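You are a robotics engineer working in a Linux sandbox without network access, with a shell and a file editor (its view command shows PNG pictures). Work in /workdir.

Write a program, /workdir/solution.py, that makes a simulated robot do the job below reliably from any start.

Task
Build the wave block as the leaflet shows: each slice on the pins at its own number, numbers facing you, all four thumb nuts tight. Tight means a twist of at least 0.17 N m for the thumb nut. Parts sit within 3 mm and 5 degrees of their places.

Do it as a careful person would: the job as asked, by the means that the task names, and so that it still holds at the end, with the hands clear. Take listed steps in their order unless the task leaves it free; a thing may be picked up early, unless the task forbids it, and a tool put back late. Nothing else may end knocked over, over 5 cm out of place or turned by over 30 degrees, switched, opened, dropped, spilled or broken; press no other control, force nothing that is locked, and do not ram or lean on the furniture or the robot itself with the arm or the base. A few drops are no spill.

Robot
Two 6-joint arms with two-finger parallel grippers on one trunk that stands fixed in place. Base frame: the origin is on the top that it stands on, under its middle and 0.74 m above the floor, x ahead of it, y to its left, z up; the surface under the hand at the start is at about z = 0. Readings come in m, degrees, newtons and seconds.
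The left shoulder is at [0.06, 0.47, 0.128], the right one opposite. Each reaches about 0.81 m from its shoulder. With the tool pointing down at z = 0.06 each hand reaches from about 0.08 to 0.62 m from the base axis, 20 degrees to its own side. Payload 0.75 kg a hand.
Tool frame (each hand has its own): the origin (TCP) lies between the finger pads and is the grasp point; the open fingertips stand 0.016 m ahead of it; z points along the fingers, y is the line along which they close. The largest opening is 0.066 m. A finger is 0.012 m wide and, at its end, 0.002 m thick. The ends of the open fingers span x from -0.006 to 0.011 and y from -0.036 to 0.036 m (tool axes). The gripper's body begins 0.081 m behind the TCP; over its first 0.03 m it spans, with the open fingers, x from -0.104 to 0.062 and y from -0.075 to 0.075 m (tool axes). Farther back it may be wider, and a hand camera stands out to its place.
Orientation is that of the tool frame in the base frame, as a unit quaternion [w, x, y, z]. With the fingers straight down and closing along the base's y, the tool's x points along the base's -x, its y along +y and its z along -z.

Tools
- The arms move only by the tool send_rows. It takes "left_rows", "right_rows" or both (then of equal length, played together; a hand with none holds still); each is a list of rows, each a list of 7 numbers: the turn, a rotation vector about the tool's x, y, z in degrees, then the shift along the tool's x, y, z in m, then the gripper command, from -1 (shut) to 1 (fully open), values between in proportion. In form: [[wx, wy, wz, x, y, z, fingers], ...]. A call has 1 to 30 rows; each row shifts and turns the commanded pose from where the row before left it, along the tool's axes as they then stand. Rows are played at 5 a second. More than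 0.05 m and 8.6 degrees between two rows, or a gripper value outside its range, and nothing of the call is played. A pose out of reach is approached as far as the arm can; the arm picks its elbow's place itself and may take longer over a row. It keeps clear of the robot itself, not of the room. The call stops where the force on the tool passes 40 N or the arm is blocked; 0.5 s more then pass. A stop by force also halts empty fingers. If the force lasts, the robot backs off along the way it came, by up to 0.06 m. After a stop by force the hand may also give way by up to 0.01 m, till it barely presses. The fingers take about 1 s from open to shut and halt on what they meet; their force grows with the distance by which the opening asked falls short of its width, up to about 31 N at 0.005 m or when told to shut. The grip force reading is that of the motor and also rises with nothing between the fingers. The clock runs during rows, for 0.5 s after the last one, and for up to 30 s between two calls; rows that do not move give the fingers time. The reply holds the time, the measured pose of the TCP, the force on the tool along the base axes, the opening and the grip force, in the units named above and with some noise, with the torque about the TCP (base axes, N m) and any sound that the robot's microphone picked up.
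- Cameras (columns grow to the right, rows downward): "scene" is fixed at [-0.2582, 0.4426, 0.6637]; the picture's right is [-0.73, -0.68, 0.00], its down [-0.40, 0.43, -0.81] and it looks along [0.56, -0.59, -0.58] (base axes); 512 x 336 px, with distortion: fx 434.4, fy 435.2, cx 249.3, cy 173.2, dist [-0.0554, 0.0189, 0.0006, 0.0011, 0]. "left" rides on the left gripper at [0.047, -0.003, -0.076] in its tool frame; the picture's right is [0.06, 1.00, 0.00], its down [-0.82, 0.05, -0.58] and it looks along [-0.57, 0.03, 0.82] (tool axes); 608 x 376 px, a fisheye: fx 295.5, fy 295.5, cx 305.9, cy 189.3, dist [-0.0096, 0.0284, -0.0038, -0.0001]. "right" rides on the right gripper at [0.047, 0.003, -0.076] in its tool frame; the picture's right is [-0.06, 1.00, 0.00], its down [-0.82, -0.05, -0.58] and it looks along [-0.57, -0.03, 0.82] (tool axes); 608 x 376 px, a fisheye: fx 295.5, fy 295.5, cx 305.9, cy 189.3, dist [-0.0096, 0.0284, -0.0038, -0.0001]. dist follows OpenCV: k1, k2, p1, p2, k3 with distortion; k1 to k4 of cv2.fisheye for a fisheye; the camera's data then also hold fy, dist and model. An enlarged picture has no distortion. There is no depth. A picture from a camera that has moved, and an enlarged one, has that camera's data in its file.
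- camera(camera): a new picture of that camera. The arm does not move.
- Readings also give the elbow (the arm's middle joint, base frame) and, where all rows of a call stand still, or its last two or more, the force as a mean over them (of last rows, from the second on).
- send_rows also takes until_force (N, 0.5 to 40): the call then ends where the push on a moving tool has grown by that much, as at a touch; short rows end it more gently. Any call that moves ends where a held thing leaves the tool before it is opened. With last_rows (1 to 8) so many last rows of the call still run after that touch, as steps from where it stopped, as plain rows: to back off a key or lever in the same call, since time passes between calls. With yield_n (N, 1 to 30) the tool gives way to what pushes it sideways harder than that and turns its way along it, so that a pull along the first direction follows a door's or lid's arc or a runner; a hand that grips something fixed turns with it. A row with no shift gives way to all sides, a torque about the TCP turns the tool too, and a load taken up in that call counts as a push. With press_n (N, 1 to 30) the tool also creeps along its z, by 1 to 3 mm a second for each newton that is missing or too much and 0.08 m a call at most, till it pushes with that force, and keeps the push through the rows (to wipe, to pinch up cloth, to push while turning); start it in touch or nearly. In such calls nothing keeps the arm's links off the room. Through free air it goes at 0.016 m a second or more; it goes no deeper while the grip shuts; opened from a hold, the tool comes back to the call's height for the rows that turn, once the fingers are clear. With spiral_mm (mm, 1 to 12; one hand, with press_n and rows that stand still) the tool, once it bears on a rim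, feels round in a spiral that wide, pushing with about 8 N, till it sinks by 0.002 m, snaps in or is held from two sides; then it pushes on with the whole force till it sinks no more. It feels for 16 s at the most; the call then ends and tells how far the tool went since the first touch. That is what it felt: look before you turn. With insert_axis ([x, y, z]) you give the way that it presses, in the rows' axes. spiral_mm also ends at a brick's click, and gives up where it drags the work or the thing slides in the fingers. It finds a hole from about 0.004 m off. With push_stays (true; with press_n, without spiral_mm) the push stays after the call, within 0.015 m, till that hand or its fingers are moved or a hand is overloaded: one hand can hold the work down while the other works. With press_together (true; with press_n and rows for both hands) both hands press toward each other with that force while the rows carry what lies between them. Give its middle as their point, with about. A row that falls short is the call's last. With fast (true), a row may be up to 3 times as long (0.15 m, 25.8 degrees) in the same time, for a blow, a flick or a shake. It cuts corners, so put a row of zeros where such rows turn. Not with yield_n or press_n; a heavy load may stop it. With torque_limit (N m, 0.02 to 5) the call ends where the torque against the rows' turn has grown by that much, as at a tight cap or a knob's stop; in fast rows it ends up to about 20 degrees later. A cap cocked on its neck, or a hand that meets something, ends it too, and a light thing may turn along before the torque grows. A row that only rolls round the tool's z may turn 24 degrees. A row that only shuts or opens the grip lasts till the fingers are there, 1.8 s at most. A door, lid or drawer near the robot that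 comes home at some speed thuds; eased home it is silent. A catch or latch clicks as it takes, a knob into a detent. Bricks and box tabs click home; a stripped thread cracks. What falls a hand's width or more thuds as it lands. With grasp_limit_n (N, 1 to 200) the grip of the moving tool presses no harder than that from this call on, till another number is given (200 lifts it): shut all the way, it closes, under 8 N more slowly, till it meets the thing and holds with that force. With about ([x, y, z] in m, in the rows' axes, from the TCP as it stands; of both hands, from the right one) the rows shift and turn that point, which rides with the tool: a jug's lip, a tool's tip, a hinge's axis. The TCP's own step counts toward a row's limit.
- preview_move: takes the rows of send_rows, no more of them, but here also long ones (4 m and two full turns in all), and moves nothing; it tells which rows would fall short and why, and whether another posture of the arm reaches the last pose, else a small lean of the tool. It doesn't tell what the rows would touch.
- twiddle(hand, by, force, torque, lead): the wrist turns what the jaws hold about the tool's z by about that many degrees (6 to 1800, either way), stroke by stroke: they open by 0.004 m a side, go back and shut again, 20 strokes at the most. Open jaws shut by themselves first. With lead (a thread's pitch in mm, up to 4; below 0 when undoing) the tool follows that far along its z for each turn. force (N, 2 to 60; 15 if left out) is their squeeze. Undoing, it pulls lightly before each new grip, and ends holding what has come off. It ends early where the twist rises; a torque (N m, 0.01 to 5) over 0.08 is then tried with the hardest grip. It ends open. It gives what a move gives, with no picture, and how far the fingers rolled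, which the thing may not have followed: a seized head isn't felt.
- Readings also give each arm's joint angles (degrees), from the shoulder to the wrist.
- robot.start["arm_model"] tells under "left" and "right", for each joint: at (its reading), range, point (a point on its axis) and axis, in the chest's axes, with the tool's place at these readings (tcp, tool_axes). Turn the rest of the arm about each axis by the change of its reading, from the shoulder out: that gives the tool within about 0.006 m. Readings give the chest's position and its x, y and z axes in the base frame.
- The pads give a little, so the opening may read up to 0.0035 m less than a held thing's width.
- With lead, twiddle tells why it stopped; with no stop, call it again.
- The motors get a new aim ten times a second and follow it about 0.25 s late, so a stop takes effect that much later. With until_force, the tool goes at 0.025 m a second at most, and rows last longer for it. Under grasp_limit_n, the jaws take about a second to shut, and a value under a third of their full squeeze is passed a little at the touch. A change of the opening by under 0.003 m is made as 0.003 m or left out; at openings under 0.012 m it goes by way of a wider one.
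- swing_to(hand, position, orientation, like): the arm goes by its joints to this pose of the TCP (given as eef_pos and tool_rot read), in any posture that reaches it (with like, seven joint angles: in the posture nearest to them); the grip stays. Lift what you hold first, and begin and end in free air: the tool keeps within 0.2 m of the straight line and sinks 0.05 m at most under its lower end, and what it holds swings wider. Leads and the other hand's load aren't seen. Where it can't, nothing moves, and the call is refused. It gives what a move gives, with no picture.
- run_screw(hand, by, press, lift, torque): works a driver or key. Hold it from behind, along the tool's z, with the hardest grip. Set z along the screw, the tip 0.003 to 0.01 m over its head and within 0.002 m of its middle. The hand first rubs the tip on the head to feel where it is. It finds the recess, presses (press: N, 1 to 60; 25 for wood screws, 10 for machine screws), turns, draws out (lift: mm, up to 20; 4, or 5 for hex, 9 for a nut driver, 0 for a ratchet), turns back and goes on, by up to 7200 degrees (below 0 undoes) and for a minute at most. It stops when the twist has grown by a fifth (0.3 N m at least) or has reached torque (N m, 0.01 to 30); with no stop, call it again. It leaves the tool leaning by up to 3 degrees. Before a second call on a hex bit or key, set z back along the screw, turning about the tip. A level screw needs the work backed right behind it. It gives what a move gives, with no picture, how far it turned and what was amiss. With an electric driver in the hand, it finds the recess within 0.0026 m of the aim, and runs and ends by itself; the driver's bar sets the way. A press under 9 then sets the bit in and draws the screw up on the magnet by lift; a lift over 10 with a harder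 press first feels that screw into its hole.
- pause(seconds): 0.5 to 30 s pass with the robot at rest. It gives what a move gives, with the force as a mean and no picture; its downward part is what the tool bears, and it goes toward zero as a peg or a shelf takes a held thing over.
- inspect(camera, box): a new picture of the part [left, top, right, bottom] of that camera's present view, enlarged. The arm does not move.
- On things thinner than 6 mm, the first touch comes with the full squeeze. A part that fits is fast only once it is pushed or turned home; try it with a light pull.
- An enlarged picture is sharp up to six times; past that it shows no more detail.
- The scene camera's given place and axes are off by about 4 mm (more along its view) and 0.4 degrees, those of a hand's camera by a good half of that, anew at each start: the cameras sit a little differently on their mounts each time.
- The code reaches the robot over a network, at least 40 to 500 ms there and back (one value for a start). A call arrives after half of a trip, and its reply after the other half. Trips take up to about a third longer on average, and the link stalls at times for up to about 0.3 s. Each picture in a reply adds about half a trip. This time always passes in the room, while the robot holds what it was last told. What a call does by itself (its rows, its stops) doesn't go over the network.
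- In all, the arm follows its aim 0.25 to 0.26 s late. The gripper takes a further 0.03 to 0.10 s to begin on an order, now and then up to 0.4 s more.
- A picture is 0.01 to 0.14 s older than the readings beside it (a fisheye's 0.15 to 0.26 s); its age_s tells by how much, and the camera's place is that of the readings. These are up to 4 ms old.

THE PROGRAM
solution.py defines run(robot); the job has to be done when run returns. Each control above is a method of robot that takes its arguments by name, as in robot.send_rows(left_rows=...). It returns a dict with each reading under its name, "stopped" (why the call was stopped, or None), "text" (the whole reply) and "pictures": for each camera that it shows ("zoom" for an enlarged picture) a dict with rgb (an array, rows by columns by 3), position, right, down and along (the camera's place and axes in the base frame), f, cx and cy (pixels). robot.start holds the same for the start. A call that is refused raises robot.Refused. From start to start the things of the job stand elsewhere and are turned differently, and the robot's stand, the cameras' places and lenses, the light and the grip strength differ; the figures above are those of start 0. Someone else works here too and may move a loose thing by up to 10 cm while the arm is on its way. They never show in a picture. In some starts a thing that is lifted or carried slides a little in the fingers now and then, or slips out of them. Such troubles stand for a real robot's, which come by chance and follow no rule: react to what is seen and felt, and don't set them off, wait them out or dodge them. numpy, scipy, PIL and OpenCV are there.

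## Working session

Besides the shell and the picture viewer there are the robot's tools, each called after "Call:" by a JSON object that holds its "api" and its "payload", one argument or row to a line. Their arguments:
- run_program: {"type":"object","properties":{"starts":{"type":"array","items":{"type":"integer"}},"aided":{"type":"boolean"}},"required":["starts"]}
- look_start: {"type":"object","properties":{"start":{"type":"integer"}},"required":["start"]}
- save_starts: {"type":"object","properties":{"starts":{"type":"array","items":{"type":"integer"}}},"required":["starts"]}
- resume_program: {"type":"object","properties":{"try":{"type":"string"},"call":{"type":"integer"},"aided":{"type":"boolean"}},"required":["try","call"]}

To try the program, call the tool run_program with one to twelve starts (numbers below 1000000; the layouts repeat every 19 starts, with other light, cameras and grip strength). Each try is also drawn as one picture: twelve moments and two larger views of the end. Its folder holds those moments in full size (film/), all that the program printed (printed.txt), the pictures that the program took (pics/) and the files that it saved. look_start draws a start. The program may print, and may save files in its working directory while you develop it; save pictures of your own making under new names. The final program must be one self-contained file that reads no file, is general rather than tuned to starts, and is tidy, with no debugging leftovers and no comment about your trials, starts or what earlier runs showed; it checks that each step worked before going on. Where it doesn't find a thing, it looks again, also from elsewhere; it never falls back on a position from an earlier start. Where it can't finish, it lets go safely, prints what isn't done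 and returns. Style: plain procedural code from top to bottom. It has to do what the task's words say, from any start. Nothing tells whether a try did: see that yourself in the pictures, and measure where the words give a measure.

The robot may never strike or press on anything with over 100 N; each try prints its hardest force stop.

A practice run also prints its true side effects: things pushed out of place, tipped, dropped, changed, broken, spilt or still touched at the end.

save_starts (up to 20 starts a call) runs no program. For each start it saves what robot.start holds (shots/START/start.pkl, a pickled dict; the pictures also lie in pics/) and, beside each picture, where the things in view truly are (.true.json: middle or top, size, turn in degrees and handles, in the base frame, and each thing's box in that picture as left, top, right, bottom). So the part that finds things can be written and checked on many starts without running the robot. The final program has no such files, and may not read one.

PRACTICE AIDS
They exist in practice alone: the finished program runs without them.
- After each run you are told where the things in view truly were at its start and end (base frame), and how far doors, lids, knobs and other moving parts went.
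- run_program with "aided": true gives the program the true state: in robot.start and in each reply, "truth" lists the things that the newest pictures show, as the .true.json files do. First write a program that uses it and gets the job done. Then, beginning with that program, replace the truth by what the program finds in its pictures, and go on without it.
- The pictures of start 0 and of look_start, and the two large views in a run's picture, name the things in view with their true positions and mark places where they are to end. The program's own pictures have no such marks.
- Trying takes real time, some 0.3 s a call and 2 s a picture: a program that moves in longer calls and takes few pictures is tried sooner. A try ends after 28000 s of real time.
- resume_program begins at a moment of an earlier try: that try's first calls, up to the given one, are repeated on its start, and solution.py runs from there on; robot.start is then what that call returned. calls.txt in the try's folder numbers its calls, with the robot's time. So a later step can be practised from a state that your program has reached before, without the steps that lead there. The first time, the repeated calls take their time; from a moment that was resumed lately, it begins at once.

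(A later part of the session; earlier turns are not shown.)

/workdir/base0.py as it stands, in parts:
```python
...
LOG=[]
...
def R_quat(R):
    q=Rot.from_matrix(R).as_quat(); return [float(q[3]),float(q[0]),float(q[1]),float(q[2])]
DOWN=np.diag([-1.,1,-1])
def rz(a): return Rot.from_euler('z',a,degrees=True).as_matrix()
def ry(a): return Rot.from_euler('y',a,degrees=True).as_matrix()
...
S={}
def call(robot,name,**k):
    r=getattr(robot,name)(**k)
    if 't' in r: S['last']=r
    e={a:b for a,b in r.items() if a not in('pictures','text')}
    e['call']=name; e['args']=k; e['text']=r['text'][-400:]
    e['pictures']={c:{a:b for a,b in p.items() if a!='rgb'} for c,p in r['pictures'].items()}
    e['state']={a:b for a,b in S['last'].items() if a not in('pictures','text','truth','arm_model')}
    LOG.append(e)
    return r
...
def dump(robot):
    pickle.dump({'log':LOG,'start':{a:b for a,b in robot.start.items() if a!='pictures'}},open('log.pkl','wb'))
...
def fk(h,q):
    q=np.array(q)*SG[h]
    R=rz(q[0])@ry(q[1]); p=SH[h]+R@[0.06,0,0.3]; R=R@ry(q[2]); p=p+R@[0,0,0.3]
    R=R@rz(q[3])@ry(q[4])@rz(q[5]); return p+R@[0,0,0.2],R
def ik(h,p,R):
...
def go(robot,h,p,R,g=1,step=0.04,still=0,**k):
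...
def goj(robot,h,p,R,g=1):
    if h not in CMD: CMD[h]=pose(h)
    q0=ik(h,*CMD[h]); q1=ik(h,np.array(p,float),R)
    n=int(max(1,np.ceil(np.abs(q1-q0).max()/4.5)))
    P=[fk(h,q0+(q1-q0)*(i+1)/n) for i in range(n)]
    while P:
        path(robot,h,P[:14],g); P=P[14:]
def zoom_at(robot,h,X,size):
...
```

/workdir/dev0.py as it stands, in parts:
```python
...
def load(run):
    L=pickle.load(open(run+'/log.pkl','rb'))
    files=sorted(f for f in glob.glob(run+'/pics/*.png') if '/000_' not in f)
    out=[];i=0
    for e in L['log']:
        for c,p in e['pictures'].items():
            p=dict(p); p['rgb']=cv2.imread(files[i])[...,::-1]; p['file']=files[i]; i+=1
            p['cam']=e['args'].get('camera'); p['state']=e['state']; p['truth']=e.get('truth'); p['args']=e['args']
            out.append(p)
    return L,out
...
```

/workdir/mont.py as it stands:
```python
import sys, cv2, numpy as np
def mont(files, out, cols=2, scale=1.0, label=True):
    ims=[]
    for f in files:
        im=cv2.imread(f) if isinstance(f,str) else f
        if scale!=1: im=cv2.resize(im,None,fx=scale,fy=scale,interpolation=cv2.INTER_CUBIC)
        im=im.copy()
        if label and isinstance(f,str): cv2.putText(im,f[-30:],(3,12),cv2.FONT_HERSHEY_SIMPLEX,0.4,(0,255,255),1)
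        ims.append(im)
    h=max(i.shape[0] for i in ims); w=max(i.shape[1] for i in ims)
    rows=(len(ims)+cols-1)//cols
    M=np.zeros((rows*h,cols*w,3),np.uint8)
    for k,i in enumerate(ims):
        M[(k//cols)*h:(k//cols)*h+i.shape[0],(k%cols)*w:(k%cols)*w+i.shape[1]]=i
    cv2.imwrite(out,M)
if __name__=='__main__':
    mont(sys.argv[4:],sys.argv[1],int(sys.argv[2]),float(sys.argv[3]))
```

```bash
cd /workdir; python3 -c "import matplotlib; print(matplotlib.__version__)"; cat > an1.py <<'EOF'
from base0 import *
np.set_printoptions(precision=2,suppress=True,linewidth=200)
L=pickle.load(open('runs/004_start7/log.pkl','rb'))['log']
h='right'
c=np.array([0.28,-0.12,0.12]); R=rz(90)@DOWN; q0=ik(h,c,R)
def J(e): return np.delete(e['state'][h+'_joint angles'],2)
print('fk check',[np.round((fk(h,J(e))[0]-e['state'][h+'_eef_pos'])*1000,1) for e in L[:3]])
k=[i for i,e in enumerate(L) if e['call']=='pause']
for i in [k[0]-1]+k: print((np.array(L[i]['state'][h+'_eef_pos'])-c)*1000,J(L[i])-q0,L[i]['state'][h+'_wrist_force'])
i=k[-1]+1
for ax in range(3):
    print('ax',ax)
    E=L[i:i+32]; i+=32
    print(np.array([(e['cmd'][0]-c)[ax]*1000 for e in E]).round(1))
    for a in range(3): print(np.array([(np.array(e['state'][h+'_eef_pos'])-c)[a]*1000 for e in E]).round(1))
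for j in range(6):
    E=L[i:i+24]; i+=24
    if j==0: print(np.array([(ik(h,*e['cmd'])-q0)[j] for e in E]).round(1))
    print(j,np.array([(J(e)-q0)[j] for e in E]).round(1))
for e in L[i:]:
    if e.get('tag'): print((np.array(e['state'][h+'_eef_pos'])-c)*1000,J(e)-q0)
EOF
python3 an1.py
```

```text
fk check [array([ 0.1,  0.1, -0.9]), array([ 0.1,  0.3, -0.4]), array([ 0.2,  0.2, -0.8])]
[-0.9 -5.1 -0.5] [-0.05 -0.25  0.65 -0.5   0.4   0.45] [-3.3, -6.7, -0.7]
[-0.4 -4.  -0.8] [-0.05 -0.15  0.45 -0.4   0.3   0.25] [-3.8, -6.1, -0.4]
[-0.3 -3.5 -0.6] [-0.05 -0.05  0.35 -0.4   0.3   0.25] [-2.9, -5.4, -0.7]
[-0.3 -2.9 -0.7] [-0.05 -0.05  0.25 -0.4   0.3   0.25] [-2.4, -5.1, -0.4]
[-0.2 -2.6 -0.7] [-0.05 -0.05  0.25 -0.4   0.2   0.25] [-3.0, -4.9, 0.4]
ax 0
[  1.5   3.    4.5   6.    7.5   9.   10.5  12.   10.5   9.    7.5   6.    4.5   3.    1.5   0.   -1.5  -3.   -4.5  -6.   -7.5  -9.  -10.5 -12.  -10.5  -9.   -7.5  -6.   -4.5  -3.   -1.5   0. ]
[-0.1  1.2  3.2  4.6  6.8  7.2  8.8 10.4 10.5 10.1  9.2  8.   7.3  5.   3.9  1.9  0.4 -0.3 -1.7 -3.2 -4.7 -6.2 -7.7 -9.4 -9.6 -9.5 -8.3 -7.6 -5.8 -4.4 -3.2 -1.4]
[-2.4 -2.6 -2.  -1.8 -2.7 -1.7 -1.7 -1.9 -1.7 -1.5 -0.6  0.   0.3  0.  -0.4  0.  -0.1  0.1 -0.4 -0.9 -0.2 -0.8 -0.1 -0.4 -0.5 -0.5 -1.4 -1.8 -1.8 -2.  -2.2 -1.8]
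[ -0.6  -0.6  -0.9  -0.1  -1.1  -1.4  -0.6  -1.2  -1.1  -1.1  -1.   -1.1  -1.3  -3.   -3.8  -4.9  -6.   -6.7  -7.9  -8.9  -9.  -10.3 -10.8 -11.  -11.  -10.8 -10.7 -10.5  -9.7  -8.9  -8.1  -7. ]
ax 1
[  1.5   3.    4.5   6.    7.5   9.   10.5  12.   10.5   9.    7.5   6.    4.5   3.    1.5   0.   -1.5  -3.   -4.5  -6.   -7.5  -9.  -10.5 -12.  -10.5  -9.   -7.5  -6.   -4.5  -3.   -1.5   0. ]
[-0.7  0.3  0.8  0.5  0.9  0.8 -0.5  0.5  0.6  0.6  0.4  0.4  0.8  0.6  0.   0.3  1.   0.8  0.5  0.7  0.2  1.1  0.1  1.   1.   1.   0.5  0.6  1.2  0.6  0.6 -0.4]
[ -1.2  -0.2   1.6   3.1   4.4   6.    6.8   8.5   8.7   8.7   8.2   6.5   4.9   4.    2.6   0.3  -1.   -1.8  -3.7  -5.5  -6.7  -7.8  -9.3 -11.  -11.2 -11.2 -10.9  -9.8  -8.   -6.   -5.4  -3.6]
[ -5.8  -4.3  -2.1  -1.   -1.7  -1.2  -1.5  -1.6  -1.4  -1.5  -2.4  -3.7  -5.1  -6.5  -7.5  -9.9 -10.5 -11.3 -11.9 -11.5 -11.7 -10.8 -11.  -11.  -10.9 -10.8 -10.6  -9.5  -7.7  -6.   -5.   -3.5]
ax 2
[  1.5   3.    4.5   6.    7.5   9.   10.5  12.   10.5   9.    7.5   6.    4.5   3.    1.5   0.   -1.5  -3.   -4.5  -6.   -7.5  -9.  -10.5 -12.  -10.5  -9.   -7.5  -6.   -4.5  -3.   -1.5   0. ]
[ 0.  -0.2 -0.1  0.3  0.1  0.   0.5  0.   0.2  0.2  0.7  1.2  1.4  1.4  1.4  1.7  1.5  1.2  1.1  1.5  1.2  1.7  1.4  1.7  1.6  1.4  0.7  0.5  0.3 -0.1 -0.2 -0.2]
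[-3.2 -3.6 -3.  -2.5 -2.7 -2.8 -2.4 -2.8 -2.4 -2.  -1.3 -0.2  0.2  0.1 -0.2  0.3  0.  -0.3 -0.2  0.5  0.1  0.5  0.7  0.9  0.4  0.1 -0.8 -1.3 -1.7 -2.2 -2.3 -2.1]
[-2.2 -2.  -0.9  0.9  1.6  1.9  3.7  4.3  4.6  4.7  4.6  4.6  4.2  3.   2.   1.6  0.2 -1.4 -2.1 -3.2 -4.3 -5.6 -6.4 -8.1 -8.9 -9.  -9.  -8.9 -8.8 -8.1 -7.9 -6.2]
[ 0.3  0.6  0.9  1.2  1.5  1.8  1.5  1.2  0.9  0.6  0.3  0.  -0.3 -0.6 -0.9 -1.2 -1.5 -1.8 -1.5 -1.2 -0.9 -0.6 -0.3  0. ]
0 [ 0.1  0.5  0.7  1.1  1.5  1.7  1.7  1.4  1.1  0.7  0.5  0.2 -0.1 -0.3 -0.7 -1.  -1.3 -1.7 -1.7 -1.5 -1.2 -0.8 -0.6 -0.2]
1 [0.6 0.6 0.6 0.9 1.2 1.7 1.7 1.7 1.7 1.7 1.7 1.7 1.6 1.2 1.2 0.7 0.6 0.1 0.1 0.  0.  0.  0.  0. ]
2 [ 0.1  0.2  0.4  1.   1.1  1.3  1.3  1.3  1.3  1.3  0.8  0.7  0.3 -0.1 -0.4 -0.5 -1.1 -1.3 -1.4 -1.4 -1.2 -0.9 -0.7 -0.1]
3 [-0.4 -0.2  0.4  0.4  0.4  1.1  1.1  0.9  0.6  0.3  0.1 -0.2 -0.5 -0.8 -1.1 -1.4 -1.7 -2.  -2.1 -1.9 -1.5 -1.5 -0.8 -0.8]
4 [ 0.4  0.5  0.7  0.7  1.   1.5  1.7  1.2  1.2  0.8  0.4  0.4 -0.1 -0.4 -0.5 -0.8 -1.1 -1.4 -1.5 -1.1 -1.  -0.6 -0.5 -0.3]
5 [ 0.3  0.6  0.9  1.   1.2  1.4  1.6  1.6  1.   1.   0.7  0.3 -0.  -0.1 -0.4 -0.8 -1.4 -1.4 -1.4 -1.4 -1.2 -1.1 -0.5 -0.5]
[ 0.8 -1.4 -2.4] [ 0.05  0.45 -0.05 -0.5   0.2   0.35]
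[ 0.3 -2.3 -4.2] [ 0.05  0.55  0.05 -0.5   0.3  -0.05]
[  1.5  -1.3 -10.7] [ 0.05  1.65 -0.15 -0.6   0.1   0.25]
[ 1.1 -1.2 -3.2] [ 0.15  0.45  0.05 -0.7  -0.    0.15]
[ 0.7 -3.3 -2.6] [-0.05  0.25  0.25 -0.7   0.2   0.25]
[ 1.3 -2.5 -2.8] [-0.05  0.45  0.05 -0.7   0.2  -0.05]
[  1.2  -2.2 -11. ] [-0.05  1.55  0.05 -0.6   0.1  -0.05]
[ 1.5 -2.3 -9.6] [-0.15  1.25  0.15 -0.4  -0.1   0.05]
[ 2.4 -2.  -9.6] [-0.25  1.25  0.15 -0.5  -0.3  -0.05]
[ 2.  -2.4 -4.2] [-0.15  0.35  0.35 -0.5  -0.3  -0.15]
[ 1.6 -3.4 -4.7] [-0.25  0.35  0.45 -0.4  -0.2  -0.15]
[ 2.8 -2.5 -3.6] [-0.25  0.45  0.15 -0.5  -0.1  -0.25]Traceback (most recent call last):
  File "<string>", line 1, in <module>
    import matplotlib; print(matplotlib.__version__)
    ^^^^^^^^^^^^^^^^^
ModuleNotFoundError: No module named 'matplotlib'
```

```bash
cd /workdir; cat > an2.py <<'EOF'
from dev0 import *
from mont import mont
import sys
ims=[]
for run in ['runs/004_start8','runs/004_start11']:
    L,P=load(run); Z=[e for e in L['log'] if e['pictures']]
    for p,e in zip(P,Z):
        im=np.ascontiguousarray(p['rgb'][...,::-1]); 
        s=300/max(im.shape[:2]); im=cv2.resize(im,None,fx=s,fy=s,interpolation=cv2.INTER_AREA)
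        cv2.putText(im,f"{run[-2:]} {p['file'][-12:-9]} h{e['thing']['size'][2]}",(3,12),0,0.45,(0,255,255),1)
        ims.append((e['thing']['size'][2],im))
print(len(ims))
mont([i for _,i in ims[:30]],'v/a.png',6)
EOF
python3 an2.py
```

```text
85
```

View /workdir/v/a.png

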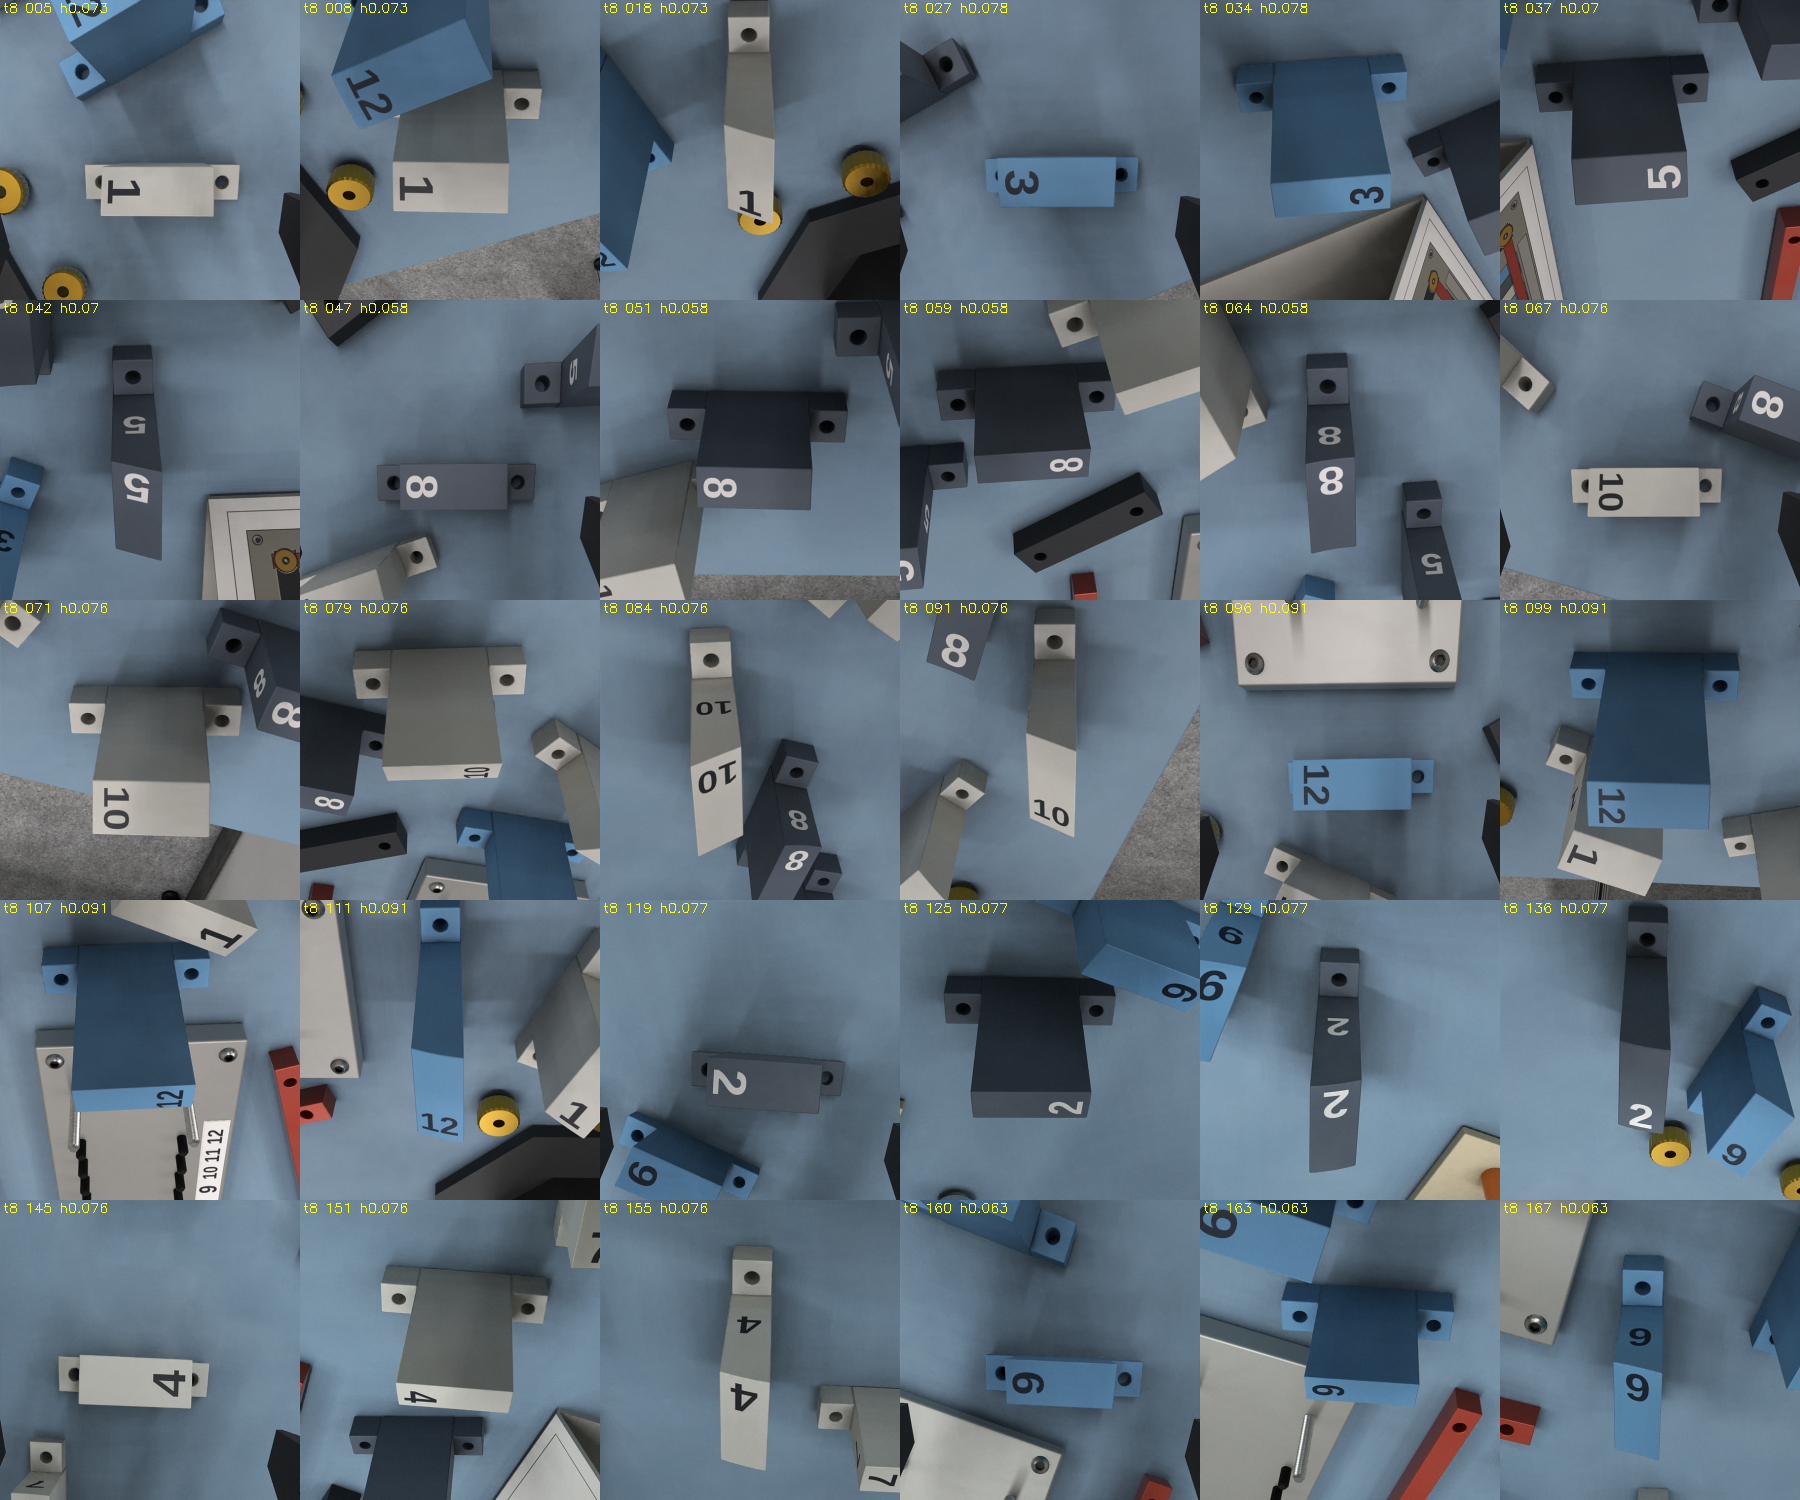

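```bash
cd /workdir; sed -i "s/    LOG.append(e)/    e['real']=time.time(); LOG.append(e)/" base0.py; cat base0.py > solution.py; cat >> solution.py <<'EOF'
def scene_zoom(robot,X,size):
    pic=robot.start['pictures']['scene']; Rc=np.array([pic['right'],pic['down'],pic['along']]).T
    v=(X-pic['position'])@Rc; u=np.array([pic['cx'],pic['cy']])+pic['f']*v[:2]/v[2]; s=size/v[2]*pic['f']
    call(robot,'inspect',camera='scene',box=[int(max(0,u[0]-s)),int(max(0,u[1]-s)),int(min(512,u[0]+s)),int(min(336,u[1]+s))])
def run(robot):
    S['last']=robot.start; h='right'
    try:
        def view(X,yaw,ang,dist,size,g=1):
            X=np.array(X); d=rz(yaw)@[1,0,0]; R=rz(yaw)@ry(15 if ang<10 else (0 if ang<45 else 40-ang))@DOWN
            p=X+dist*(np.array([0,0,np.cos(np.radians(ang))])-d*np.sin(np.radians(ang)))-R@[0.047,0,-0.076]
            if ik(h,p,R) is None: print('no',X,yaw); return
            goj(robot,h,p,R); go(robot,h,p,R); zoom_at(robot,h,X,size); LOG[-1]['target']=X
        for X,yaw,ang,dist in [([0.275,-0.02,0.01],90,5,0.2),([0.275,-0.02,0.01],90,40,0.2),([0.275,-0.04,0.01],0,40,0.2),([0.275,-0.26,0.01],0,40,0.2),([0.275,-0.26,0.01],0,5,0.18),([0.275,-0.15,0.01],0,58,0.22),([0.275,-0.06,0.01],90,60,0.24),([0.275,-0.15,0.01],0,5,0.16)]:
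            view(X,yaw,ang,dist,0.06)
        call(robot,'camera',camera=h)
        for X,yaw,ang,dist in [([0.474,-0.258,0.01],0,15,0.18),([0.474,-0.258,0.01],0,45,0.18),([0.39,-0.27,0.01],0,15,0.16),([0.39,-0.27,0.01],90,42,0.2)]:
            view(X,yaw,ang,dist,0.05)
        pic=robot.start['pictures']['scene']; Rc=np.array([pic['right'],pic['down'],pic['along']]).T
        d=Rc@[(341-pic['cx'])/pic['f'],(174-pic['cy'])/pic['f'],1]; N=pic['position']+d*(0.008-pic['position'][2])/d[2]; print(N)
        for yaw,ang,dist in [(90,15,0.15),(180,40,0.15),(180,62,0.2),(200,40,0.15)]: view(N,yaw,ang,dist,0.03)
        goj(robot,h,[0.3,-0.2,0.25],DOWN)
        X=np.array([0.25,-0.08,0.25]); v=X-pic['position']; v/=np.linalg.norm(v)
        z=np.array([0,0,-1.]); z=z-v*(z@v); z/=np.linalg.norm(z); z=-z if z[2]>0 else z
        for x in (v,np.cross(v,z),-v):
            R=np.array([x,np.cross(z,x),z]).T
            try: call(robot,'swing_to',hand=h,position=list(X+z*0.07),orientation=R_quat(R))
            except robot.Refused as e: print(e); continue
            for g in (1,0.33,-0.4):
                call(robot,'send_rows',right_rows=[[0,0,0,0,0,0,g]]); scene_zoom(robot,X,0.11)
        for g in (1,0.6,0.33,0,-0.4,-1):
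            call(robot,'send_rows',right_rows=[[0,0,0,0,0,0,g]]); call(robot,'camera',camera=h)
    finally: dump(robot)
EOF
```

```text
(no output)
```

Call:
{"api": "run_program", "payload": {
  "starts": [2]
}}

```text
start 2: the program ran to its end; ended at 112 s after 92 calls; force stops 0; side effects: none; picture: runs/005_start2/film.png
truly, at the start (base frame, m): contour slice middle [0.327, -0.443, 0.036], turned -124.0 degrees; contour slice middle [0.262, 0.236, 0.039], turned -89.0 degrees; contour slice middle [0.466, -0.471, 0.039], turned -95.0 degrees; contour slice middle [0.507, 0.151, 0.038], turned -104.0 degrees; contour slice middle [0.446, -0.35, 0.035], turned -87.0 degrees; contour slice middle [0.227, 0.096, 0.031], turned -108.0 degrees; contour slice middle [0.381, 0.259, 0.028], turned -88.0 degrees; contour slice middle [0.429, -0.428, 0.029], turned -99.0 degrees; contour slice middle [0.254, 0.165, 0.033], turned -120.0 degrees; contour slice middle [0.25, -0.368, 0.038], turned -85.0 degrees; contour slice middle [0.464, 0.104, 0.043], turned -84.0 degrees; contour slice middle [0.35, -0.348, 0.046], turned -104.0 degrees; spacer block middle [0.471, 0.001, 0.008], turned 3.0 degrees; clamp bar middle [0.368, -0.129, 0.008], turned -89.0 degrees; spacer block middle [0.474, -0.258, 0.008], turned 0.0 degrees; clamp bar middle [0.415, -0.133, 0.008], turned -85.0 degrees
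truly, at the end (base frame, m): contour slice middle [0.301, -0.488, 0.009], turned -120.0 degrees; contour slice middle [0.262, 0.236, 0.039], turned -89.0 degrees; contour slice middle [0.466, -0.471, 0.039], turned -95.0 degrees; contour slice middle [0.507, 0.151, 0.038], turned -104.0 degrees; contour slice middle [0.453, -0.355, 0.035], turned -84.0 degrees; contour slice middle [0.227, 0.096, 0.031], turned -108.0 degrees; contour slice middle [0.381, 0.259, 0.028], turned -88.0 degrees; contour slice middle [0.429, -0.428, 0.029], turned -99.0 degrees; contour slice middle [0.254, 0.165, 0.033], turned -120.0 degrees; contour slice middle [0.25, -0.368, 0.038], turned -85.0 degrees; contour slice middle [0.464, 0.104, 0.043], turned -84.0 degrees; contour slice middle [0.334, -0.394, 0.009], turned -113.0 degrees; spacer block middle [0.471, 0.001, 0.008], turned 3.0 degrees; clamp bar middle [0.368, -0.129, 0.008], turned -89.0 degrees; spacer block middle [0.474, -0.258, 0.008], turned 0.0 degrees; clamp bar middle [0.415, -0.133, 0.008], turned -85.0 degrees
[ 0.13952263 -0.36482244  0.008     ]
```

```bash
cd /workdir; cat > an3.py <<'EOF'
from dev0 import *
from mont import mont
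L,P=load('runs/005_start2')
print([ (e['call'][:4],round(e['real']-p['real'],1),round(e['state']['t']-p['state']['t'],1)) for p,e in zip(L['log'][:12],L['log'][1:])])
ims=[]
for p in P:
    im=np.ascontiguousarray(p['rgb'][...,::-1]); s=400/max(im.shape[:2]); im=cv2.resize(im,None,fx=s,fy=s,interpolation=cv2.INTER_AREA)
    cv2.putText(im,p['file'][-13:-4],(3,12),0,0.45,(0,255,255),1); ims.append(im)
print(len(ims)); mont(ims[:8]+ims[9:17],'v/a.png',4); mont([np.ascontiguousarray(p['rgb'][...,::-1]) for p in P[17:-6]],'v/b.png',3)
EOF
python3 an3.py
```

```text
[('send', 0.5, 0.9), ('insp', 1.1, 0.0), ('send', 1.5, 3.2), ('send', 0.6, 0.8), ('insp', 0.9, 0.0), ('send', 1.8, 3.6), ('send', 1.4, 2.4), ('send', 0.8, 0.9), ('insp', 1.0, 0.0), ('send', 1.9, 3.0), ('send', 0.5, 0.9), ('insp', 1.0, 0.0)]
32
```

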